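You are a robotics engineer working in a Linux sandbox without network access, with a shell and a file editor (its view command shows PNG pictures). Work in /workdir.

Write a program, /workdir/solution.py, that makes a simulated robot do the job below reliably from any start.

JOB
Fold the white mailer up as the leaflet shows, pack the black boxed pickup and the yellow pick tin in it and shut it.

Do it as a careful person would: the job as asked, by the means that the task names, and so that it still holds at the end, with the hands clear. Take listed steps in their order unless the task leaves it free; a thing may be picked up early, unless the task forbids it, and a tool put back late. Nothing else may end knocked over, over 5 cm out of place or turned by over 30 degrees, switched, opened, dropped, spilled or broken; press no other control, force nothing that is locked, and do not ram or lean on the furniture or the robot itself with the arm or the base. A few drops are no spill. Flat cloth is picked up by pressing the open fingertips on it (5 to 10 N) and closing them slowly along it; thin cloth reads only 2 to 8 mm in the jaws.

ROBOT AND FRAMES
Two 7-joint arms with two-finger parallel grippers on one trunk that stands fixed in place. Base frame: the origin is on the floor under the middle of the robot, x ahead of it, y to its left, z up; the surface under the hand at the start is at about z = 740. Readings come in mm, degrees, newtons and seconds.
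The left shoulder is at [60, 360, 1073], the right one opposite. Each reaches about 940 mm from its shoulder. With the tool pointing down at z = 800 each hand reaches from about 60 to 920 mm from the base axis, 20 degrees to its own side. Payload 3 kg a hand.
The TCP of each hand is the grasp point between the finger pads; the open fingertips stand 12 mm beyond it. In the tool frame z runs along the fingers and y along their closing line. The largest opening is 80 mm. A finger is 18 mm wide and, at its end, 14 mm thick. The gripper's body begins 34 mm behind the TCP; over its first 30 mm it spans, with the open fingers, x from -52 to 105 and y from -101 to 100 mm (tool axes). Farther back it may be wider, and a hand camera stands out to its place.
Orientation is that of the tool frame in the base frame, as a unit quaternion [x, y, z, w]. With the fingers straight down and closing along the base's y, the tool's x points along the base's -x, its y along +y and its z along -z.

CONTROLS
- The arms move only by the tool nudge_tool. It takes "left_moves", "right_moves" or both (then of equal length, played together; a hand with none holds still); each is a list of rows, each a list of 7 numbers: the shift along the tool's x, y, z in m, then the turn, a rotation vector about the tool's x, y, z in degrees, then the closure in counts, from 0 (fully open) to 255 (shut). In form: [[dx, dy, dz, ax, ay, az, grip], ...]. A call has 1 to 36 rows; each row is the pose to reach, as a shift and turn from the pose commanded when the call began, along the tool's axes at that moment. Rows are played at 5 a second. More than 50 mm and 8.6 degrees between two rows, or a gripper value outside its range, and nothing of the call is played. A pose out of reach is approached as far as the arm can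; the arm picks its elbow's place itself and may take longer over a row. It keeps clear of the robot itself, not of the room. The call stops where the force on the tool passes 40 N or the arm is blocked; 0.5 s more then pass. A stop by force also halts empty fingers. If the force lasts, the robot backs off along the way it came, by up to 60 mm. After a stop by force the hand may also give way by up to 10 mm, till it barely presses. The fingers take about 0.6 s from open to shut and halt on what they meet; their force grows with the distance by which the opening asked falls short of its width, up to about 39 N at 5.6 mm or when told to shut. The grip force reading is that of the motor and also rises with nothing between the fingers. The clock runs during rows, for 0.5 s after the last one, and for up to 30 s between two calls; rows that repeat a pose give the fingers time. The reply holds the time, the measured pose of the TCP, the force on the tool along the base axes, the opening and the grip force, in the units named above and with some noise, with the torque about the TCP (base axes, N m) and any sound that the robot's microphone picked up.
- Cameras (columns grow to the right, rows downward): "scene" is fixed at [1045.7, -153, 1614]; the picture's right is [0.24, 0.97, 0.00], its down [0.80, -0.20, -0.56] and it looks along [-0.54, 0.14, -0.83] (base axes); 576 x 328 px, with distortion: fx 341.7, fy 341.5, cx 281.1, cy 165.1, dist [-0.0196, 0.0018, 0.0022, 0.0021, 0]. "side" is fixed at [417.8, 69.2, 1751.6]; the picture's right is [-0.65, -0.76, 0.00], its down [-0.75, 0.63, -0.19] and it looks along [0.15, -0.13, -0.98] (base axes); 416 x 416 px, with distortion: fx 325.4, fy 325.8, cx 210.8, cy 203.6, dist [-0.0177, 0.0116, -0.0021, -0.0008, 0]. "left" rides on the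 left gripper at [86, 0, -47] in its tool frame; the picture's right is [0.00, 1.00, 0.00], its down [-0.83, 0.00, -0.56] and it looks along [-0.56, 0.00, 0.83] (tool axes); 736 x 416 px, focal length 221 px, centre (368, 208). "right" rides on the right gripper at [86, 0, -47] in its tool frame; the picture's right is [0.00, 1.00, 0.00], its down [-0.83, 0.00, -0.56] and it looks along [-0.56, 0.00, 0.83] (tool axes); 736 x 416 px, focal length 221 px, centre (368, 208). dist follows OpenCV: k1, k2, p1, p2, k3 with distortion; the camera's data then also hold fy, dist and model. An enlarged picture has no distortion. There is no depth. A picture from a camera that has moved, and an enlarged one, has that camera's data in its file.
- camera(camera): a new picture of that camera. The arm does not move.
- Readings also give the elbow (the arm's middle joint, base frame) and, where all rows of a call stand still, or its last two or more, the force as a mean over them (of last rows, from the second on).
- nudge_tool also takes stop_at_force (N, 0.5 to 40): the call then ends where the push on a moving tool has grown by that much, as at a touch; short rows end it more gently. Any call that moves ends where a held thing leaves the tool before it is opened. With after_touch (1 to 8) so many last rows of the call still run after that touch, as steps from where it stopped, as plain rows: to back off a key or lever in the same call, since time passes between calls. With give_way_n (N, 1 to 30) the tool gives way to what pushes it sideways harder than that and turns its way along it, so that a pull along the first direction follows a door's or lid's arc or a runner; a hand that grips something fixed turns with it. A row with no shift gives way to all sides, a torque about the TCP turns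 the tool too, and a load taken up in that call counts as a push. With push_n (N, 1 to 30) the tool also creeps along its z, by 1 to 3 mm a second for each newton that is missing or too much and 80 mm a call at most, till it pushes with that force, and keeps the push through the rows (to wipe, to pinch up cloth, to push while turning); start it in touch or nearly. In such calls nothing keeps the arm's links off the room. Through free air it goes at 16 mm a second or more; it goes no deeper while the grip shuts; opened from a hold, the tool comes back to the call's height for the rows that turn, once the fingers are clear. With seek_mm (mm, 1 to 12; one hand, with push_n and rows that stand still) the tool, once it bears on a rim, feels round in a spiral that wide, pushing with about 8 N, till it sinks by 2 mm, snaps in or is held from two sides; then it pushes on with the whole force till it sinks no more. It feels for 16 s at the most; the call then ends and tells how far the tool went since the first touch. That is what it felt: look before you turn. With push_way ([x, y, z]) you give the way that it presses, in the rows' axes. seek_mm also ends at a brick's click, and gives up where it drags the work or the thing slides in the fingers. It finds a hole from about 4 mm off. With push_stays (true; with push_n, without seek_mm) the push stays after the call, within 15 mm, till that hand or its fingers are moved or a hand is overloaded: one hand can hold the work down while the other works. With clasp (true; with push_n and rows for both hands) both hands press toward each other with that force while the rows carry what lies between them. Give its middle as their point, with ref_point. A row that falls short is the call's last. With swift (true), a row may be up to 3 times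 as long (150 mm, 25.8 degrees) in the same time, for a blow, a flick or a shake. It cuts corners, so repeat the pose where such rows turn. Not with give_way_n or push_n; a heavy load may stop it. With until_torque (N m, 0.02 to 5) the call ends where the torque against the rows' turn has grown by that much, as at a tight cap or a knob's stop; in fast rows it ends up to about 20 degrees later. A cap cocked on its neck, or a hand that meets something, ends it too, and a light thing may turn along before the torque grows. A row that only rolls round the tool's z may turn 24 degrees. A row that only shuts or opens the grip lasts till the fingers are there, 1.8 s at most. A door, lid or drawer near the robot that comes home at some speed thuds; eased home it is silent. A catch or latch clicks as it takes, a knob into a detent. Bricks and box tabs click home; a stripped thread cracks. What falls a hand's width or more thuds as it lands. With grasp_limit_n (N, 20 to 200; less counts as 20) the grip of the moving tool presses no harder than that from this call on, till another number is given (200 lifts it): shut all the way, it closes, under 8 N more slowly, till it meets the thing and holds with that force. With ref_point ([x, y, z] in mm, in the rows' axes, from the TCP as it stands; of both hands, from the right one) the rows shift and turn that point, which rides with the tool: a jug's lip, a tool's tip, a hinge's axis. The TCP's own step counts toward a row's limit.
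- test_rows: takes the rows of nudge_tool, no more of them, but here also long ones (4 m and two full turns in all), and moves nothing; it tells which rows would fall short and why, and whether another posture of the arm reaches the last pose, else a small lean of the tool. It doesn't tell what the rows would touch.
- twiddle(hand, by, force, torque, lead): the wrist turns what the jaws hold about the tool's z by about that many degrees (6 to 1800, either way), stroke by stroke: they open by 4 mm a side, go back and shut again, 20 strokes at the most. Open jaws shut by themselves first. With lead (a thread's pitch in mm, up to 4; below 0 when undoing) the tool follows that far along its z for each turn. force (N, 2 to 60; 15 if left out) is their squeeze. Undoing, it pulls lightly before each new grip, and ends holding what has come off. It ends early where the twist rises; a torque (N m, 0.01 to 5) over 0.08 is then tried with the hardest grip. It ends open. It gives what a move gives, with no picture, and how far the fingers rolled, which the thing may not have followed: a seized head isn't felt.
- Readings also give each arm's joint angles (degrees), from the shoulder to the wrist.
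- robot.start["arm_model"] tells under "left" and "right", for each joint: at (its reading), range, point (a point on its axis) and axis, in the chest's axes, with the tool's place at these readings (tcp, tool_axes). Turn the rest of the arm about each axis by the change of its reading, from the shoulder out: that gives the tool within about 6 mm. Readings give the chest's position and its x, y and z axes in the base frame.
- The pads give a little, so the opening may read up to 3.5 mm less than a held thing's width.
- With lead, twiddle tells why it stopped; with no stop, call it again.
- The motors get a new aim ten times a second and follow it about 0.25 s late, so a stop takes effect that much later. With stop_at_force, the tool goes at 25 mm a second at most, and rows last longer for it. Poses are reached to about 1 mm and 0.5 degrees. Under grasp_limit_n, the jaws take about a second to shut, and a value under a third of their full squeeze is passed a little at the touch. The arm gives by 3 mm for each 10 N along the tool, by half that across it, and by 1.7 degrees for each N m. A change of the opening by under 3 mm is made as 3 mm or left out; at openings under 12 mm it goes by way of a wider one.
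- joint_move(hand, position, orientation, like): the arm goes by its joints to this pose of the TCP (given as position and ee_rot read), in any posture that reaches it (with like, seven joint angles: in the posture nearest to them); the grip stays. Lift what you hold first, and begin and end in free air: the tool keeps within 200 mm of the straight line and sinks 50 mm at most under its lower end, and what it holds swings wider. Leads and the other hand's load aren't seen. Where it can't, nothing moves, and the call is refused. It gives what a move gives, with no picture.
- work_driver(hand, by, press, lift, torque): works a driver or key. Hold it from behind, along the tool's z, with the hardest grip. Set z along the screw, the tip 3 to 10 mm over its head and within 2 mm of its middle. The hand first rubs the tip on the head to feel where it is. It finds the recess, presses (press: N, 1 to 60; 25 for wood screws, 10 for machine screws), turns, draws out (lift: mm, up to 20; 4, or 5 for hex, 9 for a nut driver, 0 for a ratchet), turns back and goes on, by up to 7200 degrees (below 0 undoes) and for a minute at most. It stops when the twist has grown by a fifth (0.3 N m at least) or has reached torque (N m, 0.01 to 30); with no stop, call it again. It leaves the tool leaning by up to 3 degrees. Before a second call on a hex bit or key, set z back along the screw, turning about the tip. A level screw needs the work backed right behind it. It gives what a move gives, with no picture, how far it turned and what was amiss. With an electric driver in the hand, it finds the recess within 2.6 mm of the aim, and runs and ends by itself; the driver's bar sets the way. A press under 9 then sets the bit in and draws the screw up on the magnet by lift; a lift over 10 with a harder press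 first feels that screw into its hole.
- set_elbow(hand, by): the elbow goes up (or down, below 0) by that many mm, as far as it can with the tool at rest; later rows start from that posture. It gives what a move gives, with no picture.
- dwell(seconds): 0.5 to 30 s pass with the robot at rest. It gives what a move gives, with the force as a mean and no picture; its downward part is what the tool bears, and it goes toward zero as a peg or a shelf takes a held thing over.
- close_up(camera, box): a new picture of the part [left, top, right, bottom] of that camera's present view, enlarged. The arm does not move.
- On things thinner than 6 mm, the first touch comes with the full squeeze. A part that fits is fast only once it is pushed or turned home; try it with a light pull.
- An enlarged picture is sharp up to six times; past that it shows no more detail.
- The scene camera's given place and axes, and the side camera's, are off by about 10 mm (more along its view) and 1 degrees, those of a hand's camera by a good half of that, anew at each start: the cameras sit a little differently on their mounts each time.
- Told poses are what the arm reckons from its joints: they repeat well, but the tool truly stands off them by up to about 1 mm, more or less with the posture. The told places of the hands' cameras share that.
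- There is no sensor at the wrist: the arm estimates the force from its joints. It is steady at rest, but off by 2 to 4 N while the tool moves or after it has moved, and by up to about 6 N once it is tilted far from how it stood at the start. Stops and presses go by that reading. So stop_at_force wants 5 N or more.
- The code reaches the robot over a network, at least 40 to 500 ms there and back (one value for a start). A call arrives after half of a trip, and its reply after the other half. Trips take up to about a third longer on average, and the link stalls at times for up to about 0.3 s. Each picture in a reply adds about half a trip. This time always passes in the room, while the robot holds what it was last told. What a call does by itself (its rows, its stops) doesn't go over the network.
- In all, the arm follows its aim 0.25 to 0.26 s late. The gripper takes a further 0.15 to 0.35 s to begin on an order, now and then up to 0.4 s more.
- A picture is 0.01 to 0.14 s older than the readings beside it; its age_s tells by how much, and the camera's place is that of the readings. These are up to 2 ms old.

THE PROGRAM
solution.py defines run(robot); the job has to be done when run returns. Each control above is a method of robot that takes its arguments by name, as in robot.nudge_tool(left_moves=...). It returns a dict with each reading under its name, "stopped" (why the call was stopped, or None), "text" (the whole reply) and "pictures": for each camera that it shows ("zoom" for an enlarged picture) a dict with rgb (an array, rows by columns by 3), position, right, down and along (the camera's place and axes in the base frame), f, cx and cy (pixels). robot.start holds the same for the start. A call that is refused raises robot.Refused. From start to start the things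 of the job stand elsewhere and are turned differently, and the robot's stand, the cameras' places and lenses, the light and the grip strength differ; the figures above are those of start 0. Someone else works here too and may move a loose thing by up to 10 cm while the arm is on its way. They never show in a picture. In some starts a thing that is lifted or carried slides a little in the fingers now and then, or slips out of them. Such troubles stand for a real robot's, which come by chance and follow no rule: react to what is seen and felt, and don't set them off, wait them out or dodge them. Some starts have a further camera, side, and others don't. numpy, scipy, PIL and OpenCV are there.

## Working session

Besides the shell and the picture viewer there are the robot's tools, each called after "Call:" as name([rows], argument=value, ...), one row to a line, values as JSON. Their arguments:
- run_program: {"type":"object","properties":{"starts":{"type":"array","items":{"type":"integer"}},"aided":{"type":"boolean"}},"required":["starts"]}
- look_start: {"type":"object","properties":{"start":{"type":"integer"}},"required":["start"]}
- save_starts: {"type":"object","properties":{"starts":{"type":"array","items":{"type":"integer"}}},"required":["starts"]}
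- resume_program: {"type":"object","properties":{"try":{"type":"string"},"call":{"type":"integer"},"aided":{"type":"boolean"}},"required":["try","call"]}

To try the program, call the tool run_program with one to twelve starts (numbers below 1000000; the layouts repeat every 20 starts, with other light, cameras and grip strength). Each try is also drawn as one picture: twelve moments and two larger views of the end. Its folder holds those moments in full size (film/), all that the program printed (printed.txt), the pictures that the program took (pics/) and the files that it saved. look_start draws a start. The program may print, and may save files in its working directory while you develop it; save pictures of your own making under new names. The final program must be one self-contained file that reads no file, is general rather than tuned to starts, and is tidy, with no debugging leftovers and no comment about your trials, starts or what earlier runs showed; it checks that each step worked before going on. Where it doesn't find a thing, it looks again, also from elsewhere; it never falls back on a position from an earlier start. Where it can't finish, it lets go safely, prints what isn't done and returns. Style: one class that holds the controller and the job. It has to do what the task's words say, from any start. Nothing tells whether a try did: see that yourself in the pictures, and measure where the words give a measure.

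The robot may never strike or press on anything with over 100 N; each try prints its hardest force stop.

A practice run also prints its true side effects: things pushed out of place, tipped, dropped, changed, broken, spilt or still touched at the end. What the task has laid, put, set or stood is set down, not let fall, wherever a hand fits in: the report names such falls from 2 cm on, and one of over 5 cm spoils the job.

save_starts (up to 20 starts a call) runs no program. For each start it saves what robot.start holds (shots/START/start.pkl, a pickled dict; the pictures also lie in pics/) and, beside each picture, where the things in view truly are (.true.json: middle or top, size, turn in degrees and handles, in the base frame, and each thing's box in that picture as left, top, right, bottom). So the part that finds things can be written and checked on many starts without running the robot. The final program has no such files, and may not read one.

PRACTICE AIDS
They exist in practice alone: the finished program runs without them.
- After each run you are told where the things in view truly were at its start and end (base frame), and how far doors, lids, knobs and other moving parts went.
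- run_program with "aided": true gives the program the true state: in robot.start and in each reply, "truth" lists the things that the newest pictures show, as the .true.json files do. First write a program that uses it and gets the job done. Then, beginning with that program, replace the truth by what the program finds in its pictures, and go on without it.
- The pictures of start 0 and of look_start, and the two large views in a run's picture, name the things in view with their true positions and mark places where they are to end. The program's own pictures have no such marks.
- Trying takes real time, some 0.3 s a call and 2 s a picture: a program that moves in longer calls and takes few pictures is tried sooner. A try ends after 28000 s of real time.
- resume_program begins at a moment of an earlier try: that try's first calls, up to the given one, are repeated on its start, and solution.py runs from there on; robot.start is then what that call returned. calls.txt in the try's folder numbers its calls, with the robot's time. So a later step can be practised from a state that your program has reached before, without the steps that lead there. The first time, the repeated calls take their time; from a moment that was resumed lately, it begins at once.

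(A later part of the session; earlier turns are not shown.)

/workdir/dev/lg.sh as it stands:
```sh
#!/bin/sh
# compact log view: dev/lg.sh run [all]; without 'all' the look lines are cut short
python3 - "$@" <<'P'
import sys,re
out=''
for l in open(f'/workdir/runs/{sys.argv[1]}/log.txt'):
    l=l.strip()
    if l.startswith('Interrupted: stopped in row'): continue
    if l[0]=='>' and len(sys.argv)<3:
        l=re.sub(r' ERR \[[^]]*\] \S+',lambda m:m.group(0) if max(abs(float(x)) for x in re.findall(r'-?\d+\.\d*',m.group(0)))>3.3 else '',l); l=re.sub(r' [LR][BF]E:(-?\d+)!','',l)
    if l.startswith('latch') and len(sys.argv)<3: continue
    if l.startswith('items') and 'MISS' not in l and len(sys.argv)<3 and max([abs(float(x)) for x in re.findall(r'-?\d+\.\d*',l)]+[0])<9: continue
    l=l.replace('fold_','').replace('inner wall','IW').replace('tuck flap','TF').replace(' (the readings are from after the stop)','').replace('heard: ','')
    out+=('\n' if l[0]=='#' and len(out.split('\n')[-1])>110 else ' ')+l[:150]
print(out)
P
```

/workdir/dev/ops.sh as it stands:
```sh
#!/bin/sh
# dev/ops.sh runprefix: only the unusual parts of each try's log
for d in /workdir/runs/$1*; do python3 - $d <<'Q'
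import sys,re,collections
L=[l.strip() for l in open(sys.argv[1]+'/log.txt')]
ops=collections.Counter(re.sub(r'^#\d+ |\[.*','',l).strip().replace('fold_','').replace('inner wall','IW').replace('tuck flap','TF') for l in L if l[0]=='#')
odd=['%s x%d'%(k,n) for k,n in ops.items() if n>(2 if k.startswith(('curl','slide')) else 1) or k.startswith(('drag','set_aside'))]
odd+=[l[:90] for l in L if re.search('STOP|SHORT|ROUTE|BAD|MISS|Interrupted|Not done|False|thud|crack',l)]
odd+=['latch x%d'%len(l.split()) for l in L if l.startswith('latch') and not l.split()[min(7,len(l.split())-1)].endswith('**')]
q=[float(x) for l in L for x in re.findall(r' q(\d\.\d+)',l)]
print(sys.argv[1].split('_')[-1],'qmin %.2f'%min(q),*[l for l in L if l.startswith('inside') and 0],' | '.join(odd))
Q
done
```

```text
truly, at the end (base frame, mm): white mailer middle [467.0, -15.0, 741.0], turned -93.0 degrees; black boxed pickup middle [580.0, 334.0, 749.0], turned 82.0 degrees; white mailer inside top [471.0, -15.0, 743.0], turned -93.0 degrees; yellow pick tin middle [566.0, -330.0, 748.0], turned -74.0 degrees; white mailer left lid wing middle [525.0, 80.0, 853.0], turned to 0.3 degrees (shut 90.0, open 0.0); white mailer right lid wing middle [499.0, -109.0, 852.0], turned to 44.9 degrees (shut 90.0, open 0.0); white mailer tuck flap middle [505.0, -17.0, 928.0], turned to 20.3 degrees (shut 90.0, open 0.0); white mailer right wall top middle [460.0, -136.0, 794.0], turned to 5.5 degrees (shut 90.0, open 0.0); white mailer right inner wall middle [461.0, -109.0, 802.0], turned to 108.4 degrees (shut 90.0, open 0.0); white mailer left wall top middle [472.0, 70.0, 801.0], turned to 87.8 degrees (shut 90.0, open 0.0); white mailer lid middle [520.0, -18.0, 853.0], turned to 7.6 degrees (shut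 90.0, open 0.0); white mailer right outer wall middle [461.0, -119.0, 767.0], turned to 57.5 degrees (shut 90.0, open 0.0); white mailer right back ear middle [494.0, -104.0, 771.0], turned to 85.1 degrees (shut 90.0, open 0.0); white mailer left outer wall middle [472.0, 73.0, 771.0], turned to 89.5 degrees (shut 90.0, open 0.0); white mailer left back ear middle [504.0, 68.0, 771.0], turned to 89.4 degrees (shut 90.0, open 0.0); white mailer left inner wall middle [472.0, 66.0, 772.0], turned to 91.5 degrees (shut 90.0, open 0.0)
truly, parts that move: white mailer left back ear turns from 90 (shut) to 0 (open) degrees: 0 at the start, -17.6 to 140.2 on the way, 89.4 at the end; white mailer left lid wing turns from 90 (shut) to 0 (open) degrees: 0 at the start, 0 to 0.3 on the way, 0.3 at the end; white mailer left inner wall turns from 90 (shut) to 0 (open) degrees: 0 at the start, 0 to 133.9 on the way, 91.5 at the end; white mailer left wall top turns from 90 (shut) to 0 (open) degrees: 0 at the start, -5.5 to 89.2 on the way, 87.8 at the end; white mailer left outer wall turns from 90 (shut) to 0 (open) degrees: -0 at the start, -2 to 90.6 on the way, 89.5 at the end; white mailer right front ear turns from 90 (shut) to 0 (open) degrees: -0 at the start, -25.3 to 150.5 on the way, 88.4 at the end; white mailer back wall turns from 90 (shut) to 0 (open) degrees: -0 at the start, -0 to 144 on the way, 86.9 at the end; white mailer lid turns from 90 (shut) to 0 (open) degrees: -0 at the start, -0.1 to 22.5 on the way, 7.6 at the end

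start 106: the program ran to its end; ended at 1870 s after 724 calls; force stops 0; side effects: black boxed pickup was let fall 5 cm into its place; picture: runs/108_start106/film.png
truly, at the start (base frame, mm): white mailer middle [446.0, -60.0, 741.0], turned -70.0 degrees; black boxed pickup middle [505.0, 352.0, 749.0], turned -18.0 degrees; white mailer inside top [450.0, -59.0, 743.0], turned -70.0 degrees; yellow pick tin middle [467.0, -352.0, 748.0], turned -100.0 degrees; white mailer right inner wall middle [510.0, -232.0, 741.0], turned to 0.0 degrees (shut 90.0, open 0.0); white mailer left lid wing middle [568.0, 89.0, 741.0], turned to 0.0 degrees (shut 90.0, open 0.0); white mailer right wall top middle [498.0, -202.0, 741.0], turned to 0.0 degrees (shut 90.0, open 0.0); white mailer right outer wall middle [487.0, -171.0, 741.0], turned to -0.0 degrees (shut 90.0, open 0.0); white mailer left back ear middle [486.0, 70.0, 741.0], turned to 0.0 degrees (shut 90.0, open 0.0); white mailer right back ear middle [561.0, -134.0, 741.0], turned to 0.0 degrees (shut 90.0, open 0.0); white mailer tuck flap middle [675.0, 24.0, 741.0], turned to -0.0 degrees (shut 90.0, open 0.0); white mailer lid middle [602.0, -3.0, 741.0], turned to -0.0 degrees (shut 90.0, open 0.0); white mailer right front ear middle [407.0, -191.0, 741.0], turned to -0.0 degrees (shut 90.0, open 0.0); white mailer right lid wing middle [636.0, -96.0, 741.0], turned to 0.0 degrees (shut 90.0, open 0.0); white mailer left inner wall middle [383.0, 112.0, 741.0], turned to 0.0 degrees (shut 90.0, open 0.0); white mailer left wall top middle [394.0, 81.0, 741.0], turned to 0.0 degrees (shut 90.0, open 0.0)
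truly, at the end (base frame, mm): white mailer middle [459.0, -15.0, 741.0], turned -90.0 degrees; black boxed pickup middle [443.0, 15.0, 779.0], turned -1.0 degrees; white mailer inside top [463.0, -15.0, 743.0], turned -90.0 degrees; yellow pick tin middle [435.0, -280.0, 748.0], turned -99.0 degrees; white mailer right lid wing middle [511.0, -114.0, 853.0], turned to 0.4 degrees (shut 90.0, open 0.0); white mailer left lid wing middle [512.0, 83.0, 853.0], turned to 0.5 degrees (shut 90.0, open 0.0); white mailer tuck flap middle [501.0, -15.0, 930.0], turned to 16.7 degrees (shut 90.0, open 0.0); white mailer right wall top middle [458.0, -100.0, 801.0], turned to 87.9 degrees (shut 90.0, open 0.0); white mailer left wall top middle [460.0, 70.0, 801.0], turned to 87.9 degrees (shut 90.0, open 0.0); white mailer right front ear middle [428.0, -100.0, 770.0], turned to 89.5 degrees (shut 90.0, open 0.0); white mailer right outer wall middle [458.0, -104.0, 771.0], turned to 89.5 degrees (shut 90.0, open 0.0); white mailer left front ear middle [429.0, 70.0, 770.0], turned to 89.5 degrees (shut 90.0, open 0.0); white mailer left outer wall middle [460.0, 74.0, 771.0], turned to 89.5 degrees (shut 90.0, open 0.0); white mailer right inner wall middle [458.0, -96.0, 772.0], turned to 91.4 degrees (shut 90.0, open 0.0); white mailer left inner wall middle [460.0, 66.0, 772.0], turned to 91.4 degrees (shut 90.0, open 0.0); white mailer lid middle [512.0, -15.0, 853.0], turned to 2.7 degrees (shut 90.0, open 0.0)
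truly, parts that move: white mailer right inner wall turns from 90 (shut) to 0 (open) degrees: 0 at the start, 0 to 137.8 on the way, 91.4 at the end; white mailer left lid wing turns from 90 (shut) to 0 (open) degrees: 0 at the start, 0 to 0.5 on the way, 0.5 at the end; white mailer right wall top turns from 90 (shut) to 0 (open) degrees: 0 at the start, -5.6 to 89.1 on the way, 87.9 at the end; white mailer right outer wall turns from 90 (shut) to 0 (open) degrees: -0 at the start, -2.2 to 90.6 on the way, 89.5 at the end; white mailer left back ear turns from 90 (shut) to 0 (open) degrees: 0 at the start, -21.9 to 140.5 on the way, 89.5 at the end; white mailer right back ear turns from 90 (shut) to 0 (open) degrees: 0 at the start, -21.9 to 142.1 on the way, 89.5 at the end; white mailer tuck flap turns from 90 (shut) to 0 (open) degrees: -0 at the start, -0 to 35.5 on the way, 16.7 at the end; white mailer lid turns from 90 (shut) to 0 (open) degrees: -0 at the start, -0 to 16 on the way, 2.7 at the end

start 107: the program ran to its end; ended at 1495 s after 614 calls; force stops 0; side effects: none; picture: runs/108_start107/film.png
truly, at the start (base frame, mm): white mailer middle [429.0, -197.0, 741.0], turned -81.0 degrees; black boxed pickup middle [462.0, 218.0, 749.0], turned 147.0 degrees; white mailer inside top [432.0, -197.0, 743.0], turned -81.0 degrees; yellow pick tin middle [499.0, -472.0, 748.0], turned -105.0 degrees; white mailer right inner wall middle [458.0, -378.0, 741.0], turned to 0.0 degrees (shut 90.0, open 0.0); white mailer right wall top middle [453.0, -346.0, 741.0], turned to 0.0 degrees (shut 90.0, open 0.0); white mailer right outer wall middle [448.0, -314.0, 741.0], turned to -0.0 degrees (shut 90.0, open 0.0);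 white mailer right front ear middle [365.0, -318.0, 741.0], turned to -0.0 degrees (shut 90.0, open 0.0); white mailer left inner wall middle [399.0, -16.0, 741.0], turned to 0.0 degrees (shut 90.0, open 0.0); white mailer left wall top middle [404.0, -48.0, 741.0], turned to 0.0 degrees (shut 90.0, open 0.0); white mailer right back ear middle [527.0, -291.0, 741.0], turned to 0.0 degrees (shut 90.0, open 0.0); white mailer left outer wall middle [409.0, -81.0, 741.0], turned to -0.0 degrees (shut 90.0, open 0.0); white mailer left back ear middle [492.0, -77.0, 741.0], turned to 0.0 degrees (shut 90.0, open 0.0); white mailer left front ear middle [330.0, -103.0, 741.0], turned to -0.0 degrees (shut 90.0, open 0.0); white mailer right lid wing middle [608.0, -268.0, 741.0], turned to 0.0 degrees (shut 90.0, open 0.0); white mailer left lid wing middle [576.0, -73.0, 741.0], turned to 0.0 degrees (shut 90.0, open 0.0)
truly, at the end (base frame, mm): white mailer middle [451.0, -94.0, 741.0], turned -90.0 degrees; black boxed pickup middle [458.0, -63.0, 752.0], turned 180.0 degrees; white mailer inside top [455.0, -94.0, 743.0], turned -90.0 degrees; yellow pick tin middle [450.0, -120.0, 751.0], turned -60.0 degrees; white mailer left wall top middle [451.0, -9.0, 801.0], turned to 87.6 degrees (shut 90.0, open 0.0); white mailer right wall top middle [452.0, -179.0, 801.0], turned to 88.1 degrees (shut 90.0, open 0.0); white mailer left lid wing middle [451.0, -17.0, 777.0], turned to 89.0 degrees (shut 90.0, open 0.0); white mailer left outer wall middle [451.0, -5.0, 771.0], turned to 89.5 degrees (shut 90.0, open 0.0); white mailer left front ear middle [420.0, -9.0, 770.0], turned to 89.5 degrees (shut 90.0, open 0.0); white mailer right lid wing middle [452.0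, -171.0, 777.0], turned to 89.0 degrees (shut 90.0, open 0.0); white mailer left inner wall middle [451.0, -13.0, 772.0], turned to 91.7 degrees (shut 90.0, open 0.0); white mailer right outer wall middle [452.0, -182.0, 771.0], turned to 89.5 degrees (shut 90.0, open 0.0); white mailer right back ear middle [481.0, -179.0, 769.0], turned to 89.5 degrees (shut 90.0, open 0.0); white mailer right inner wall middle [452.0, -175.0, 772.0], turned to 91.2 degrees (shut 90.0, open 0.0); white mailer left back ear middle [480.0, -9.0, 769.0], turned to 89.5 degrees (shut 90.0, open 0.0); white mailer right front ear middle [421.0, -179.0, 770.0], turned to 89.5 degrees (shut 90.0, open 0.0)
truly, parts that move: white mailer right inner wall turns from 90 (shut) to 0 (open) degrees: 0 at the start, 0 to 138.2 on the way, 91.2 at the end; white mailer right wall top turns from 90 (shut) to 0 (open) degrees: 0 at the start, -5.6 to 89.4 on the way, 88.1 at the end; white mailer right outer wall turns from 90 (shut) to 0 (open) degrees: -0 at the start, -2.1 to 90.6 on the way, 89.5 at the end; white mailer right front ear turns from 90 (shut) to 0 (open) degrees: -0 at the start, -27.8 to 150.9 on the way, 89.5 at the end; white mailer left inner wall turns from 90 (shut) to 0 (open) degrees: 0 at the start, 0 to 135.9 on the way, 91.7 at the end; white mailer left wall top turns from 90 (shut) to 0 (open) degrees: 0 at the start, -5.7 to 88.9 on the way, 87.6 at the end; white mailer right back ear turns from 90 (shut) to 0 (open) degrees: 0 at the start, -23.2 to 144.4 on the way, 89.5 at the end; white mailer left outer wall turns from 90 (shut) to 0 (open) degrees: -0 at the start, -2.2 to 90.5 on the way, 89.5 at the end

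start 108: the program ran to its end; ended at 1492 s after 638 calls; force stops 0; side effects: none; picture: runs/108_start108/film.png
truly, at the start (base frame, mm): white mailer middle [393.0, -78.0, 741.0], turned -94.0 degrees; black boxed pickup middle [467.0, 215.0, 749.0], turned 5.0 degrees; white mailer inside top [397.0, -78.0, 743.0], turned -94.0 degrees; yellow pick tin middle [498.0, -447.0, 748.0], turned -68.0 degrees; white mailer right inner wall middle [380.0, -261.0, 741.0], turned to 0.0 degrees (shut 90.0, open 0.0); white mailer right wall top middle [382.0, -229.0, 741.0], turned to 0.0 degrees (shut 90.0, open 0.0); white mailer right back ear middle [467.0, -192.0, 741.0], turned to 0.0 degrees (shut 90.0, open 0.0); white mailer right outer wall middle [385.0, -196.0, 741.0], turned to -0.0 degrees (shut 90.0, open 0.0); white mailer left lid wing middle [565.0, 9.0, 741.0], turned to 0.0 degrees (shut 90.0, open 0.0); white mailer right lid wing middle [552.0, -188.0, 741.0], turned to 0.0 degrees (shut 90.0, open 0.0); white mailer left back ear middle [482.0, 25.0, 741.0], turned to 0.0 degrees (shut 90.0, open 0.0); white mailer right front ear middle [303.0, -181.0, 741.0], turned to -0.0 degrees (shut 90.0, open 0.0); white mailer left inner wall middle [405.0, 105.0, 741.0], turned to 0.0 degrees (shut 90.0, open 0.0); white mailer left wall top middle [403.0, 73.0, 741.0], turned to 0.0 degrees (shut 90.0, open 0.0); white mailer left outer wall middle [401.0, 40.0, 741.0], turned to -0.0 degrees (shut 90.0, open 0.0); white mailer lid middle [558.0, -89.0, 741.0], turned to -0.0 degrees (shut 90.0, open 0.0)
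truly, at the end (base frame, mm): white mailer middle [443.0, -9.0, 741.0], turned -90.0 degrees; black boxed pickup middle [442.0, 20.0, 752.0], turned 0.0 degrees; white mailer inside top [447.0, -9.0, 743.0], turned -90.0 degrees; yellow pick tin middle [441.0, -37.0, 751.0], turned 25.0 degrees; white mailer left wall top middle [443.0, 77.0, 801.0], turned to 87.8 degrees (shut 90.0, open 0.0); white mailer right wall top middle [444.0, -94.0, 801.0], turned to 88.0 degrees (shut 90.0, open 0.0); white mailer left lid wing middle [443.0, 69.0, 777.0], turned to 89.0 degrees (shut 90.0, open 0.0); white mailer left outer wall middle [442.0, 80.0, 771.0], turned to 89.5 degrees (shut 90.0, open 0.0); white mailer left front ear middle [412.0, 76.0, 770.0], turned to 89.5 degrees (shut 90.0, open 0.0); white mailer left inner wall middle [443.0, 73.0, 772.0], turned to 91.5 degrees (shut 90.0, open 0.0); white mailer right lid wing middle [445.0, -86.0, 777.0], turned to 89.0 degrees (shut 90.0, open 0.0); white mailer right outer wall middle [444.0, -97.0, 771.0], turned to 89.5 degrees (shut 90.0, open 0.0); white mailer right back ear middle [474.0, -93.0, 769.0], turned to 89.5 degrees (shut 90.0, open 0.0); white mailer right inner wall middle [444.0, -90.0, 772.0], turned to 91.3 degrees (shut 90.0, open 0.0); white mailer left back ear middle [472.0, 77.0, 769.0], turned to 89.5 degrees (shut 90.0, open 0.0); white mailer right front ear middle [413.0, -94.0, 770.0], turned to 89.5 degrees (shut 90.0, open 0.0)
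truly, parts that move: white mailer right inner wall turns from 90 (shut) to 0 (open) degrees: 0 at the start, 0 to 136.5 on the way, 91.3 at the end; white mailer right wall top turns from 90 (shut) to 0 (open) degrees: 0 at the start, -5.7 to 89.3 on the way, 88 at the end; white mailer right back ear turns from 90 (shut) to 0 (open) degrees: 0 at the start, -23.3 to 140.4 on the way, 89.5 at the end; white mailer right outer wall turns from 90 (shut) to 0 (open) degrees: -0 at the start, -2.1 to 90.6 on the way, 89.5 at the end; white mailer left lid wing turns from 90 (shut) to 0 (open) degrees: 0 at the start, 0 to 150.5 on the way, 89 at the end; white mailer right lid wing turns from 90 (shut) to 0 (open) degrees: 0 at the start, 0 to 147.3 on the way, 89 at the end; white mailer left back ear turns from 90 (shut) to 0 (open) degrees: 0 at the start, -23.3 to 142.2 on the way, 89.5 at the end; white mailer right front ear turns from 90 (shut) to 0 (open) degrees: -0 at the start, -27.4 to 150.5 on the way, 89.5 at the end

start 109: the program ran to its end; ended at 1714 s after 659 calls; force stops 0; side effects: none; picture: runs/108_start109/film.png
truly, at the start (base frame, mm): white mailer middle [553.0, 79.0, 741.0], turned -104.0 degrees; black boxed pickup middle [640.0, 369.0, 749.0], turned 36.0 degrees; white mailer inside top [557.0, 78.0, 743.0], turned -104.0 degrees; yellow pick tin middle [644.0, -305.0, 748.0], turned -75.0 degrees; white mailer right lid wing middle [690.0, -57.0, 741.0], turned to 0.0 degrees (shut 90.0, open 0.0); white mailer right back ear middle [606.0, -46.0, 741.0], turned to 0.0 degrees (shut 90.0, open 0.0); white mailer right inner wall middle [508.0, -98.0, 741.0], turned to 0.0 degrees (shut 90.0,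 open 0.0); white mailer right wall top middle [516.0, -67.0, 741.0], turned to 0.0 degrees (shut 90.0, open 0.0); white mailer right outer wall middle [524.0, -35.0, 741.0], turned to -0.0 degrees (shut 90.0, open 0.0); white mailer lid middle [713.0, 39.0, 741.0], turned to -0.0 degrees (shut 90.0, open 0.0); white mailer back wall middle [634.0, 59.0, 741.0], turned to -0.0 degrees (shut 90.0, open 0.0); white mailer tuck flap middle [789.0, 20.0, 741.0], turned to -0.0 degrees (shut 90.0, open 0.0); white mailer right front ear middle [447.0, -6.0, 741.0], turned to -0.0 degrees (shut 90.0, open 0.0); white mailer left front ear middle [500.0, 205.0, 741.0], turned to -0.0 degrees (shut 90.0, open 0.0); white mailer left inner wall middle [597.0, 257.0, 741.0], turned to 0.0 degrees (shut 90.0, open 0.0); white mailer left wall top middle [589.0, 226.0, 741.0], turned to 0.0 degrees (shut 90.0, open 0.0)
truly, at the end (base frame, mm): white mailer middle [546.0, -15.0, 741.0], turned -89.0 degrees; black boxed pickup middle [550.0, 11.0, 752.0], turned 1.0 degrees; white mailer inside top [550.0, -15.0, 743.0], turned -89.0 degrees; yellow pick tin middle [543.0, -45.0, 751.0], turned -166.0 degrees; white mailer left wall top middle [545.0, 70.0, 801.0], turned to 87.5 degrees (shut 90.0, open 0.0); white mailer right wall top middle [547.0, -100.0, 801.0], turned to 87.7 degrees (shut 90.0, open 0.0); white mailer left lid wing middle [546.0, 62.0, 777.0], turned to 89.0 degrees (shut 90.0, open 0.0); white mailer left outer wall middle [545.0, 73.0, 771.0], turned to 89.5 degrees (shut 90.0, open 0.0); white mailer left front ear middle [515.0, 70.0, 770.0], turned to 89.5 degrees (shut 90.0, open 0.0); white mailer right lid wing middle [548.0, -92.0, 777.0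], turned to 89.0 degrees (shut 90.0, open 0.0); white mailer right outer wall middle [548.0, -104.0, 771.0], turned to 89.5 degrees (shut 90.0, open 0.0); white mailer left inner wall middle [545.0, 66.0, 772.0], turned to 91.8 degrees (shut 90.0, open 0.0); white mailer right back ear middle [577.0, -100.0, 769.0], turned to 89.5 degrees (shut 90.0, open 0.0); white mailer right inner wall middle [547.0, -97.0, 772.0], turned to 91.6 degrees (shut 90.0, open 0.0); white mailer left back ear middle [575.0, 70.0, 769.0], turned to 89.5 degrees (shut 90.0, open 0.0); white mailer right front ear middle [517.0, -101.0, 770.0], turned to 89.5 degrees (shut 90.0, open 0.0)
truly, parts that move: white mailer right lid wing turns from 90 (shut) to 0 (open) degrees: 0 at the start, 0 to 146 on the way, 89 at the end; white mailer right back ear turns from 90 (shut) to 0 (open) degrees: 0 at the start, -19.6 to 144.1 on the way, 89.5 at the end; white mailer right inner wall turns from 90 (shut) to 0 (open) degrees: 0 at the start, 0 to 136.3 on the way, 91.6 at the end; white mailer right wall top turns from 90 (shut) to 0 (open) degrees: 0 at the start, -5.6 to 89 on the way, 87.7 at the end; white mailer right outer wall turns from 90 (shut) to 0 (open) degrees: -0 at the start, -2.2 to 90.6 on the way, 89.5 at the end; white mailer lid turns from 90 (shut) to 0 (open) degrees: -0 at the start, -0.1 to 91.3 on the way, 91.3 at the end; white mailer back wall turns from 90 (shut) to 0 (open) degrees: -0 at the start, -0.3 to 144.8 on the way, 91.2 at the end; white mailer tuck flap turns from 90 (shut) to 0 (open) degrees: -0 at the start, -0 to 137.8 on the way, 88.3 at the end

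start 111: the program ran to its end; ended at 1559 s after 615 calls; force stops 0; side effects: none; picture: runs/108_start111/film.png
truly, at the start (base frame, mm): white mailer middle [396.0, -25.0, 741.0], turned -103.0 degrees; black boxed pickup middle [451.0, 261.0, 749.0], turned 96.0 degrees; white mailer inside top [400.0, -26.0, 743.0], turned -103.0 degrees; yellow pick tin middle [401.0, -395.0, 748.0], turned -78.0 degrees; white mailer left lid wing middle [580.0, 34.0, 741.0], turned to 0.0 degrees (shut 90.0, open 0.0); white mailer left back ear middle [500.0, 63.0, 741.0], turned to 0.0 degrees (shut 90.0, open 0.0); mailer leaflet middle [802.0, -84.0, 873.0], turned -99.0 degrees; white mailer right lid wing middle [535.0, -158.0, 741.0], turned to 0.0 degrees (shut 90.0, open 0.0); white mailer left inner wall middle [437.0, 154.0, 741.0], turned to 0.0 degrees (shut 90.0, open 0.0); white mailer left wall top middle [430.0, 122.0, 741.0], turned to 0.0 degrees (shut 90.0, open 0.0); white mailer tuck flap middle [633.0, -80.0, 741.0], turned to -0.0 degrees (shut 90.0, open 0.0); white mailer right back ear middle [451.0, -149.0, 741.0], turned to 0.0 degrees (shut 90.0, open 0.0); white mailer left outer wall middle [423.0, 90.0, 741.0], turned to -0.0 degrees (shut 90.0, open 0.0); white mailer lid middle [557.0, -62.0, 741.0], turned to -0.0 degrees (shut 90.0, open 0.0); white mailer back wall middle [477.0, -44.0, 741.0], turned to -0.0 degrees (shut 90.0, open 0.0); white mailer right inner wall middle [354.0, -203.0, 741.0], turned to 0.0 degrees (shut 90.0, open 0.0)
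truly, at the end (base frame, mm): white mailer middle [451.0, -170.0, 741.0], turned -91.0 degrees; black boxed pickup middle [454.0, -140.0, 752.0], turned 179.0 degrees; white mailer inside top [455.0, -170.0, 743.0], turned -91.0 degrees; yellow pick tin middle [446.0, -196.0, 751.0], turned 146.0 degrees; white mailer left wall top middle [453.0, -84.0, 801.0], turned to 87.7 degrees (shut 90.0, open 0.0); white mailer right wall top middle [450.0, -255.0, 801.0], turned to 87.7 degrees (shut 90.0, open 0.0); white mailer left lid wing middle [454.0, -92.0, 777.0], turned to 89.0 degrees (shut 90.0, open 0.0); white mailer right lid wing middle [451.0, -247.0, 777.0], turned to 89.0 degrees (shut 90.0, open 0.0); white mailer left outer wall middle [453.0, -81.0, 771.0], turned to 89.5 degrees (shut 90.0, open 0.0); white mailer left front ear middle [423.0, -84.0, 770.0], turned to 89.5 degrees (shut 90.0, open 0.0); white mailer right outer wall middle [450.0, -258.0, 771.0], turned to 89.5 degrees (shut 90.0, open 0.0); white mailer right back ear middle [479.0, -255.0, 769.0], turned to 89.5 degrees (shut 90.0, open 0.0); white mailer left inner wall middle [453.0, -88.0, 772.0], turned to 91.6 degrees (shut 90.0, open 0.0); white mailer right inner wall middle [450.0, -251.0, 772.0], turned to 91.6 degrees (shut 90.0, open 0.0); white mailer left back ear middle [483.0, -85.0, 769.0], turned to 89.5 degrees (shut 90.0, open 0.0); white mailer right front ear middle [419.0, -254.0, 770.0], turned to 89.5 degrees (shut 90.0, open 0.0)
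truly, parts that move: white mailer left lid wing turns from 90 (shut) to 0 (open) degrees: 0 at the start, 0 to 147 on the way, 89 at the end; white mailer left back ear turns from 90 (shut) to 0 (open) degrees: 0 at the start, -23.4 to 143.3 on the way, 89.5 at the end; white mailer right lid wing turns from 90 (shut) to 0 (open) degrees: 0 at the start, 0 to 148.1 on the way, 89 at the end; white mailer left inner wall turns from 90 (shut) to 0 (open) degrees: 0 at the start, 0 to 137.6 on the way, 91.6 at the end; white mailer left wall top turns from 90 (shut) to 0 (open) degrees: 0 at the start, -5.5 to 89.1 on the way, 87.7 at the end; white mailer tuck flap turns from 90 (shut) to 0 (open) degrees: -0 at the start, -0 to 134.8 on the way, 88.3 at the end; white mailer right back ear turns from 90 (shut) to 0 (open) degrees: 0 at the start, -23.4 to 143.2 on the way, 89.5 at the end; white mailer left outer wall turns from 90 (shut) to 0 (open) degrees: -0 at the start, -2 to 90.6 on the way, 89.5 at the end

start 118: the program ran to its end; ended at 1626 s after 658 calls; force stops 0; side effects: boxed pickup was dropped, not set down; black boxed pickup was let fall 6 cm into its place; picture: runs/108_start118/film.png
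truly, at the start (base frame, mm): white mailer middle [327.0, -69.0, 741.0], turned -102.0 degrees; black boxed pickup middle [364.0, 271.0, 749.0], turned -23.0 degrees; white mailer inside top [331.0, -70.0, 743.0], turned -102.0 degrees; yellow pick tin middle [400.0, -387.0, 748.0], turned -109.0 degrees; white mailer left back ear middle [431.0, 19.0, 741.0], turned to 0.0 degrees (shut 90.0, open 0.0); white mailer left lid wing middle [510.0, -8.0, 741.0], turned to 0.0 degrees (shut 90.0, open 0.0); white mailer left inner wall middle [366.0, 110.0, 741.0], turned to 0.0 degrees (shut 90.0, open 0.0); white mailer right lid wing middle [469.0, -201.0, 741.0], turned to 0.0 degrees (shut 90.0, open 0.0); white mailer left wall top middle [359.0, 78.0, 741.0], turned to 0.0 degrees (shut 90.0, open 0.0); white mailer left outer wall middle [352.0, 46.0, 741.0], turned to -0.0 degrees (shut 90.0, open 0.0); white mailer right back ear middle [384.0, -193.0, 741.0], turned to 0.0 degrees (shut 90.0, open 0.0); white mailer back wall middle [409.0, -87.0, 741.0], turned to -0.0 degrees (shut 90.0, open 0.0); white mailer lid middle [489.0, -104.0, 741.0], turned to -0.0 degrees (shut 90.0, open 0.0); white mailer right wall top middle [295.0, -217.0, 741.0], turned to 0.0 degrees (shut 90.0, open 0.0); white mailer right inner wall middle [288.0, -248.0, 741.0], turned to 0.0 degrees (shut 90.0, open 0.0); white mailer right outer wall middle [302.0, -185.0, 741.0], turned to -0.0 degrees (shut 90.0, open 0.0)
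truly, at the end (base frame, mm): white mailer middle [389.0, -119.0, 741.0], turned -91.0 degrees; black boxed pickup middle [393.0, -72.0, 752.0], turned 9.0 degrees; white mailer inside top [393.0, -119.0, 743.0], turned -91.0 degrees; yellow pick tin middle [382.0, -146.0, 751.0], turned -65.0 degrees; white mailer left wall top middle [390.0, -34.0, 801.0], turned to 87.8 degrees (shut 90.0, open 0.0); white mailer right wall top middle [387.0, -204.0, 801.0], turned to 87.9 degrees (shut 90.0, open 0.0); white mailer left lid wing middle [391.0, -41.0, 777.0], turned to 89.0 degrees (shut 90.0, open 0.0); white mailer left outer wall middle [390.0, -30.0, 771.0], turned to 89.5 degrees (shut 90.0, open 0.0); white mailer left front ear middle [359.0, -33.0, 770.0], turned to 89.5 degrees (shut 90.0, open 0.0); white mailer left inner wall middle [390.0, -37.0, 772.0], turned to 91.5 degrees (shut 90.0, open 0.0); white mailer right lid wing middle [388.0, -196.0, 777.0], turned to 89.0 degrees (shut 90.0, open 0.0); white mailer right back ear middle [417.0, -204.0, 769.0], turned to 89.5 degrees (shut 90.0, open 0.0); white mailer right outer wall middle [387.0, -207.0, 771.0], turned to 89.5 degrees (shut 90.0, open 0.0); white mailer right inner wall middle [387.0, -200.0, 772.0], turned to 91.4 degrees (shut 90.0, open 0.0); white mailer left back ear middle [420.0, -34.0, 769.0], turned to 89.5 degrees (shut 90.0, open 0.0); white mailer right front ear middle [357.0, -203.0, 770.0], turned to 89.5 degrees (shut 90.0, open 0.0)
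truly, parts that move: white mailer left back ear turns from 90 (shut) to 0 (open) degrees: 0 at the start, -24.5 to 143.1 on the way, 89.5 at the end; white mailer left lid wing turns from 90 (shut) to 0 (open) degrees: 0 at the start, 0 to 147.2 on the way, 89 at the end; white mailer left inner wall turns from 90 (shut) to 0 (open) degrees: 0 at the start, 0 to 136.8 on the way, 91.5 at the end; white mailer right lid wing turns from 90 (shut) to 0 (open) degrees: 0 at the start, 0 to 146.4 on the way, 89 at the end; white mailer left wall top turns from 90 (shut) to 0 (open) degrees: 0 at the start, -5.7 to 89.2 on the way, 87.8 at the end; white mailer left outer wall turns from 90 (shut) to 0 (open) degrees: -0 at the start, -2.2 to 90.6 on the way, 89.5 at the end; white mailer right back ear turns from 90 (shut) to 0 (open) degrees: 0 at the start, -24.5 to 141.1 on the way, 89.5 at the end; white mailer back wall turns from 90 (shut) to 0 (open) degrees: -0 at the start, -0.2 to 146.6 on the way, 91.2 at the end
```

```bash
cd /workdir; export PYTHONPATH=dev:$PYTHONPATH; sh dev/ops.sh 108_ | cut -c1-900
```

```text
start100 qmin 0.86 set_aside pickup x1 | set_aside pick tin x1 | slide x3 | curl TF x3 | latch x11
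start101 qmin 0.80 pack pickup x3 | drag x1 | pack pick tin x2 | Interrupted: the pickup does not go into the box | inside28 pickup False | inside29 pickup False | Interrupted: the pickup lay too close to the mailer | inside33 pickup False | inside34 pickup False | items41 pick tin MISSING | Interrupted: the pick tin has moved | inside43 pick tin False | inside44 pick tin False | latch x11
start102 qmin 0.83 slide x3 | curl right IW x3 | pack pickup x2 | pack pick tin x3 | drag x1 | Interrupted: the pickup is not held well | inside30 pickup False | inside31 pickup False | heard: thud | Interrupted: the pick tin does not go into the box | inside40 pick tin False | inside41 pick tin False | items42 pick tin MISSING | items44 pick tin MISSING | Interrupted: the pick tin lay too close to the mailer | inside47 pick tin False | inside48 pick tin False
start103 qmin 0.87 slide x3 | pack pickup x3 | drag x1 | Interrupted: the pickup does not go into the box | inside29 pickup False | inside30 pickup False | Interrupted: the pickup lay too close to the mailer | inside34 pickup False | inside35 pickup False | inside40 pickup False | inside41 pickup False | items42 pickup MISSING pick tin err [0.5 1.7] 0 | items43 pickup MISSING | items44 pickup MISSING | latch x11
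start104 qmin 0.12 slide x11 | STOP 195 row 5 (right hand):  41 N (t | Interrupted: stopped in row 5 (right hand): the force on the tool passed its limit at 41 N | ROUTE left 8 [-168.9  -31.9   19.5] | ROUTE right 9 [ 67.  -32.2  16.9] | >13 284,-21,-90  q0.12 BAD ERR [ 93.1 -90.4] 58.9 BW:81! TF:15! RLW:6! | SHORT 227 right hand out of reach, approached as far as the arm can: row 7 (row 7: the arm | Interrupted: a pose was out of reach | SHORT 250 right hand out of reach, approached as far as the arm can: row 7 (row 7: the arm | Interrupted: a pose was out of reach | SHORT 272 right hand out of reach, approached as far as the arm can: row 9 (row 9: joint 4 | Interrupted: a pose was out of reach | SHORT 273 right hand out of reach, approached as far as the arm can: row 2 (row 2: joint 4 | SHORT 294 right hand out of reach, approached as far as the arm can: row 10 (row 10: joint | Interru
start105 qmin 0.67 slide x4 | roll_wall right x5 | drag x1 | STOP 442 row 4 (right hand):  47 N (t | Interrupted: stopped in row 4 (right hand): the force on the tool passed its limit at 47 N | STOP 470 row 23 (right hand):  40 N ( | Interrupted: stopped in row 23 (right hand): the force on the tool passed its limit at 40  | Interrupted: the hands would meet | Interrupted: the hands would meet | Interrupted: the hands would meet | Not done: the right side wall is not latched; the mailer is not packed and shut.
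start106 qmin 0.81 pack pick tin x6 | Interrupted: the pickup does not go into the box | items29 pickup MISSING pick tin err [1.4 3.7] -0 | items30 pickup MISSING | items31 pickup MISSING | Interrupted: the pick tin has moved | inside36 pick tin False | inside37 pick tin False | Interrupted: the pick tin does not go into the box | inside42 pick tin False | inside43 pick tin False | Interrupted: the pick tin does not go into the box | inside48 pick tin False | inside49 pick tin False | Interrupted: the pick tin is not held well | inside54 pick tin False | inside55 pick tin False | Interrupted: the pick tin is not held well | inside60 pick tin False | inside61 pick tin False | Interrupted: the pick tin does not go into the box | inside66 pick tin False | inside67 pick tin False | Not done: the pick tin is not in the box; the mailer is not packed and shut.
start107 qmin 0.81 pack pickup x3 | ROUTE left 8 [-13.1 -38.4  31.5] | Interrupted: the pickup is not held well | inside28 pickup False | inside29 pickup False | Interrupted: the pickup is not held well | inside34 pickup False | inside35 pickup False
start108 qmin 0.69 pack pick tin x3 | drag x1 | Interrupted: the pick tin does not go into the box | inside32 pick tin False | inside33 pick tin False | items34 pick tin MISSING | items36 pick tin MISSING | Interrupted: the pick tin lay too close to the mailer | inside39 pick tin False | inside40 pick tin False
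start109 qmin 0.78 slide x6 | set_aside pick tin x1
start111 qmin 0.76 pack pickup x3 | drag x1 | Interrupted: the pickup does not go into the box | inside28 pickup False | inside29 pickup False | Interrupted: the pickup lay too close to the mailer | inside33 pickup False | inside34 pickup False
start118 qmin 0.80 slide x3 | pack pickup x2 | drag x1 | SHORT 476 left hand out of reach, approached as far as the arm can: row 9 (row 9: joint 5, | Interrupted: a pose was out of reach | ROUTE left 16 [-65.7 -31.2  99.2] | SHORT 480 left hand out of reach, approached as far as the arm can: row 10 (row 10: joint  | SHORT 481 left hand out of reach, approached as far as the arm can: row 1 (row 1: joint 5, | inside29 pickup False | inside30 pickup False | items31 pickup MISSING pick tin err [2.4 1.2] -0 | items33 pickup MISSING pick tin err [2.4 1.2] -0 | Interrupted: the pickup lay too close to the mailer | items37 pickup MISSING pick tin err [1.4 0.8] -0 | items38 pickup MISSING | items39 pickup MISSING | ROUTE right 6 [ 30.9 -54.2  77.3]
```

```bash
cd /workdir && sed -n 255,402p src/e_job.py
```

```text
        frame, shift = panel_frames({"front wall": angle})["front wall"]
        along, rotation = -frame[:, 1], lean(vec(0, -1), tilt) @ downward(vec(1, 0))
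        rise, share = -rotation[:, 2], interp(angle, [15, 60], [0, 1])
        point = frame @ vec(-62, -112.5) + shift - overlap * (rise if angle < 90 - tilt else along)
        point += (out - 2) * unit((1 - share) * along - share * frame[:, 2])
        point += rise * max(0, 2.2 + 2 * FINGER * sin(tilt) - point[2])
        return self.at(point, rotation, 0, leading_corner(downward(vec(1, 0)), vec(0, 1)))

    def fold_front_wall(self):
        pose, start = self.front_wall_pose, self.angles["front wall"]
        way = [pose(start, 7), pose(max(start, 90)), pose(140)]
        self.hold_flap("left", way)
        self.enter([("right", way)])
        self.go("right", [pose(start)] * 2, step=2)
        angles = np.r_[span(start, max(start, 48), 4)[1:], span(max(start, 48), 152, 8), 152, 152]
        self.go("right", [pose(angle) for angle in angles])
        self.wait(12)
        self.go("right", [pose(angle) for angle in span(152, 72, 8)])
        self.angles.update({"front wall": 87, "left front ear": -11, "right front ear": -11})
        self.park("right", vec(0, -10))

    def ear_pose(self, hand, wall, angle, out=0):
        """The inner of the open fingers against the outside of an ear."""
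        side, name, stands = SIDE[hand], f"{hand} {wall} ear", self.angles[f"{wall} wall"]
        if wall == "back":
            frame, shift = panel_frames({"back wall": interp(angle, [0, 30], [stands, 85]), name: angle})[name]
            opening, heading = interp(angle, [0, 40], [80, 50]), interp(angle, [5, 85], [0, 90])
            x_axis = vec(side * cos(heading), -sin(heading))
            rotation = lean(x_axis, interp(angle, [0, 25, 70, 130], [25, 22, 15, 22])) @ downward(x_axis)
            contact = vec(0, np.sign(rotation[:, 1] @ vec(side, 1)) * (opening + FINGER) / 2)
            out += np.abs(frame[:, 2] @ rotation) @ vec(HALF_FINGER, FINGER / 2)
            spot = vec(interp(angle, [0, 10, 85, 145], [128, 128, 119, 123]), interp(angle, [0, 25], [82, 85]))
        else:
            frame, shift = panel_frames({"front wall": stands, name: angle})[name]
            opening, rotation = interp(angle, [40, 120], [20, 44]), downward(vec(0, -1))
            contact = vec(HALF_FINGER * (1 if angle > 90 else -1), -side * rotation[0, 1] * (opening / 2 + FINGER))
            out -= FINGER * sin(min(angle, 0))
            spot = vec(interp(angle, [10, 80, 90, 145], [125, 127, 129, 135]) - 2 * HALF_FINGER * (angle > 90), -82)
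        return self.at(frame @ (spot * [side, 1, 0]) + shift - out * frame[:, 2], rotation, opening, TIP + contact)

    def fold_ear(self, hand, wall):
        name, pose = f"{hand} {wall} ear", partial(self.ear_pose, hand, wall)
        start = self.angles[name] if self.angles[name] > 15 else min(0, self.angles[name])

        def way():
            return [pose(start, 10)] + [pose(angle) for angle in np.linspace(start, 145, 4)[1:]]

        if wall == "back":
            self.hold_flap(OTHER[hand], way())
        else:
            self.hold_front_wall(OTHER[hand], 68, way())
        self.enter([(hand, way())], vec(25 * SIDE[hand], 0))
        self.go(hand, [pose(angle) for angle in [*span(start, 145, 5), 145]], step=5)
        self.wait(8)
        self.go(hand, [pose(angle, 2) for angle in span(145, 75, 11)])
        self.angles[name] = 86
        self.park(hand, vec(12 * SIDE[hand], -25 * (wall == "back")))

    def roll_pose(self, hand, angle, out=0):
        """The inner finger on the end of a side flap that rolls up and over; 255 is the finished wall."""
        side, rotation = SIDE[hand], downward(vec(0, -1))
        first, *rest = [self.angles[name] for name in side_wall(hand)]

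        def edge_at(a):
            strained = rest + np.array([8, 7]) * np.clip((a - first) / 14, 0, 1)
            slopes = np.cumsum([min(a, 90), *(strained + (90 - strained) * max(a - 90, 0) / 165)])
            return vec(88 + [59.3, 7, 56.4] @ cos(slopes), -3, CARD / 2 + [59.3, 7, 56.4] @ sin(slopes)), slopes[-1]

        edge, slope = edge_at(angle)
        overlap = interp(slope, [60, 100, 180, 250], [min(edge_at(first)[0][2] - 1.8, 24), 20, 24, 14])
        point = edge - overlap * (UP if slope < 90 else vec(cos(slope), 0, sin(slope)))
        point += vec(sin(slope), 0, -cos(slope)) * (interp(slope, [60, 90], [0, CARD / 2]) + out * (slope >= 90))
        point[0] += (out - interp(edge[2], [45, 80], [2.3, 0])) * (slope < 90)
        point[0] += FINGER / 2 * interp(slope, [170, 190], [1, -1])
        opening = interp(slope, [47, 147], [12, 80])
        contact = TIP + vec(0, -side * rotation[0, 1] * (opening + FINGER) / 2)
        return self.at(point * [side, 1, 1], rotation, opening, contact), slope

    def over_wall(self, hand, u, w, opening, v=-3):
        return self.at(vec(u * SIDE[hand], v, w), downward(vec(0, -1)), opening)

    def roll_wall(self, hand):
        """Roll a side flap up over the ears and down inside, and latch its tabs."""
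        first, *rest = [self.angles[name] for name in side_wall(hand)]
        if first > 80:
            way = [self.over_wall(hand, 84, w, 30) for w in (75, 23)]
            self.hold_front_wall(OTHER[hand], 68, way)
            self.enter([(hand, way)], vec(60 * SIDE[hand], 0))
            self.go(hand, way[1:], step=8, stop_at_force=15)
        else:
            self.tabs[hand] = 0
            (self.gather_flap if sum(rest) > 95 else self.roll_flap)(hand)
        self.latch_wall(hand)
        self.angles.update({**dict.fromkeys(side_wall(hand), 90), "back wall": 87})
        self.park(hand)

    def roll_flap(self, hand):
        """Roll a side flap by its end, until the jaws are astride the wall."""
        first, over = self.angles[f"{hand} outer wall"], partial(self.over_wall, hand)
        angles = np.r_[span(first, first + 14, 1)[1:], span(first + 14, 255, 3)[1:]]
        stroke = [pose for pose, slope in (self.roll_pose(hand, angle) for angle in angles) if slope < 229]
        start, slope = self.roll_pose(hand, first)
        way = [self.roll_pose(hand, first, 8 if slope < 90 else 14)[0], *stroke[25::20], over(85, 23, 20)]
        self.hold_front_wall(OTHER[hand], 68, way)
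        if slope < 60:
            # On its way the hand's body presses the lid forward, which stands the back wall upright.
            self.enter([(hand, [over(178, 75, 12, 125)] + way)], vec(60 * SIDE[hand], 0))
            self.go(hand, [over(178, 75, 12, v) for v in (72, 72, 95)], step=6)
            self.go(hand, [over(245, 75, 12, 95), over(245, 75, 12), way[0]])
        else:
            self.enter([(hand, way)], vec(0, 0, 25))
        self.go(hand, [start] * 3, step=2)
        self.go(hand, stroke + stroke[-1:])
        middle = abs(self.where(hand)[0])
        self.go(hand, [over(interp(opening, [40, 80], [85, middle]), w, opening)
                       for opening, w in [(70, 32), (56, 27), (44, 24), (32, 23)]])

    def gather_flap(self, hand):
        """Stand a side flap that has sprung back up with the outer finger, and fold it in with the inner one."""
        def pose(outer, w, opening):
            return self.over_wall(hand, outer - opening / 2, w, opening)

        first = self.angles[f"{hand} outer wall"]
        outer, low = 100 + 60 * cos(first), max(60 * sin(first) - 8, 20)
        way = [pose(outer, low + 50, 80), pose(outer, low, 80), pose(90, 46, 80), pose(90, 55, 80)]
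        self.hold_front_wall(OTHER[hand], 68, way)
        self.enter([(hand, way)], vec(0, 0, 25))
        self.go(hand, way[1:] + [pose(90, 55, opening) for opening in range(76, 42, -4)], step=4)
        self.go(hand, [pose(90, 55 - 32 * share, 44 - 12 * share) for share in span(0, 1, 0.1)], stop_at_force=15)

    def latch_wall(self, hand):
        """With the jaws astride the wall, hold its inner side against the ears and press the tabs home with the palm."""
        def press(u, opening, force, count):
            top = self.where(hand)[2]
            if top < 11:
                raise RuntimeError("the side wall is not under the hand")
            self.go(hand, [self.over_wall(hand, u, top - force / 2.5, opening)] * count, step=1.5, tolerant=True)
            self.tabs[hand] = self.clicks

        self.clicks, middle = self.tabs[hand], 85
        for shift in (9, 12, 7):
            self.go(hand, [self.over_wall(hand, middle, 23, 20)] * 3, step=3, tolerant=True)
            press(middle, 6, 4, 6)
            middle = np.clip(abs(self.where(hand)[0]), 81, 89)
            press(middle, 16, 0, 4)
            press(middle + shift, 16, 0, 2)
            for force in (12, 17, 21, 25, 29):
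                if self.clicks < 2:
```

```bash
cd /workdir && export PYTHONPATH=dev:$PYTHONPATH; sh dev/lg.sh 108_start105 all | cut -c1-220 | tail -60; cat dev/cl.py | head -20
```

```text
 >1 556,24,-38  q1.00 ERR [-10.    1.1] 0.1 >2 564,23,-38  q1.00 items3 pickup err [ 1.6 -1.1] -2 pick tin err [0.6 0.9] 0 table 379..791 (card 371..786) None
#15 slide [467.9 -20. ] >5 484,-20,-84  q1.00 #40 slide [467.9 -20. ] >6 472,-20,-89  q1.00 #65 curl TF >7 469,-20,-89 TF=6 q1.00
#83 curl TF >8 464,-20,-89 TF=17 q1.00 #101 slide [478.9 -20. ] >9 478,-20,-90  q1.00 #126 crease_front_wall >10 478,-20,-90 FW=26 TF=24 LFE=3 RFE=3 q0.99
#148 slide [465. -30.] >11 466,-30,-90 FW=18 TF=39 LFE=-1 RFE=-1 q0.84 #173 back_wall >12 466,-31,-90 BW=86 lid=12 TF=26 LBE=-6 RBE=-6 q0.95 items13 pickup err [ 0.9 -0.6] -1 pick tin err [0.9 1.4] 0
#204 front_wall >14 469,-31,-89 FW=87 LFE=-12 RFE=-11 q0.91 items15 pickup err [ 0.9 -1.6] -1 pick tin err [-0.1  0.4] 0
#230 curl left IW >16 468,-38,-90 BW=81 LIW=10 q0.87 #250 curl left IW >17 468,-41,-90 LIW=21 q0.87 #268 curl right IW >18 468,-37,-90 RIW=9 q0.86
#286 curl right IW >19 469,-34,-90 RIW=22 q0.88 #304 ear right back >20 469,-35,-90 BW=78 LIW=11 RBE=84 q0.88 #323 ear right front >21 467,-35,-90 RFE=90 q0.88
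#344 ear left back >22 467,-35,-90 lid=9 LBE=83 RIW=11 q0.88 #363 ear left front >23 465,-35,-90 LFE=90 q0.89 items24 pickup err [ 0.9 -1.6] -1 pick tin err [-0.1  0.4] 0
#390 roll_wall left click, click latch w10/F2/z22/55 w17/F-1/z22/50 w18/F-2/z22/56 w17/F2/z20/59 w17/F11/z18/70 w17/F14/z17/81** w18/F-2/z18/81** w22/F-2/z18/80** w22/F16/z16/87** w22 >25 467,-37,-87 FW=90 BW=87 TF=21 LO
#428 roll_wall right STOP 442 row 4 (right hand):  47 N (t >26 474,-33,-93 TF=25 RFE=92 ROW=41 RWT=50 RIW=16 q0.84 TF:20! RWT:1! RIW:68! items27 pickup err [ 0.9 -1.5] -1 pick tin err [-0.1 -0.5] 0
#460 roll_wall right STOP 470 row 23 (right hand):  40 N ( >28 484,-23,-95 RBE=87 ROW=60 RWT=-2 RIW=119 q0.77 RLW:49! RWT:6! RIW:109! items29 pickup err [ 0.9 -0.8] -1 pick tin err [0.9 1.2] 0
#488 roll_wall right Interrupted: the hands would meet >30 490,-17,-99 RLW=-9 RWT=2 q0.71 RLW:48! RIW:109! items31 pickup err [ 0.9 -1.3] -1 pick tin err [-0.1  0.7] 0
#513 roll_wall right Interrupted: the hands would meet >32 494,-12,-103 BW=84 lid=12 TF=23 LBE=80 LLW=3 RIW=116 q0.67 lid:8! RLW:47! RIW:109! items33 pickup err [ 0.9 -1.2] 0 pick tin err [1.9 0.8] 0
#538 drag [466. -20.] >34 463,-20,-90 TF=20 ROW=57 q0.81 RLW:46! RIW:109! #553 roll_wall right Interrupted: the hands would meet >35 465,-16,-93 lid=9 TF=24 q0.75 RLW:45! RWT:6! RIW:108! items36 pickup err [ 0.9 -1. ] -1
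"python3 dev/cl.py run first last hand [hinge prefixes]: per call readings in the box frame"
import sys,pickle,numpy as np
from scipy.spatial.transform import Rotation
np.set_printoptions(precision=1,suppress=True,linewidth=200)
def calls(run):
    out=[]; f=open(f'/workdir/runs/{run}/calls.pkl','rb')
    while True:
        try: out.append(pickle.load(f))
        except EOFError: return out
def short(k): return k if k=='lid' else ''.join(w[0] for w in k.split()).upper()
if __name__=='__main__':
    run,a,b,hand=sys.argv[1],int(sys.argv[2]),int(sys.argv[3]),sys.argv[4]; names=sys.argv[5:]
    for c in calls(run):
        if not a<=c['n']<=b: continue
        r=c['reply']; s=c['state']
        if hand+'_position' not in r: continue
        Z=Rotation.from_euler('z',s['yaw'],degrees=True).as_matrix(); R=Rotation.from_quat(r[hand+'_ee_rot']).as_matrix()
        p=(np.array(r[hand+'_position'])+R[:,2]*11.6-s['origin'])@Z; F=np.array(r.get(hand+'_force',[0,0,0]))@Z
        T={short(t['name'].replace('white mailer ','')):t for t in r.get('truth') or []}
        print(c['n'],c['control'][:5],''.join(k[0] for k in c['kw'] if 'moves' in k),'p',p,'F',F,'w%.1f g%.1f'%(r[hand+'_width'],r[hand+'_grip_force']),*['%s=%.1f'%(k,T[k]['now']) for k in names if k in T and 'now' in T[k]],'STOP'*bool(r.get('stopped')),*[l for l in r['text'].splitlines() if 'heard' in l])
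```

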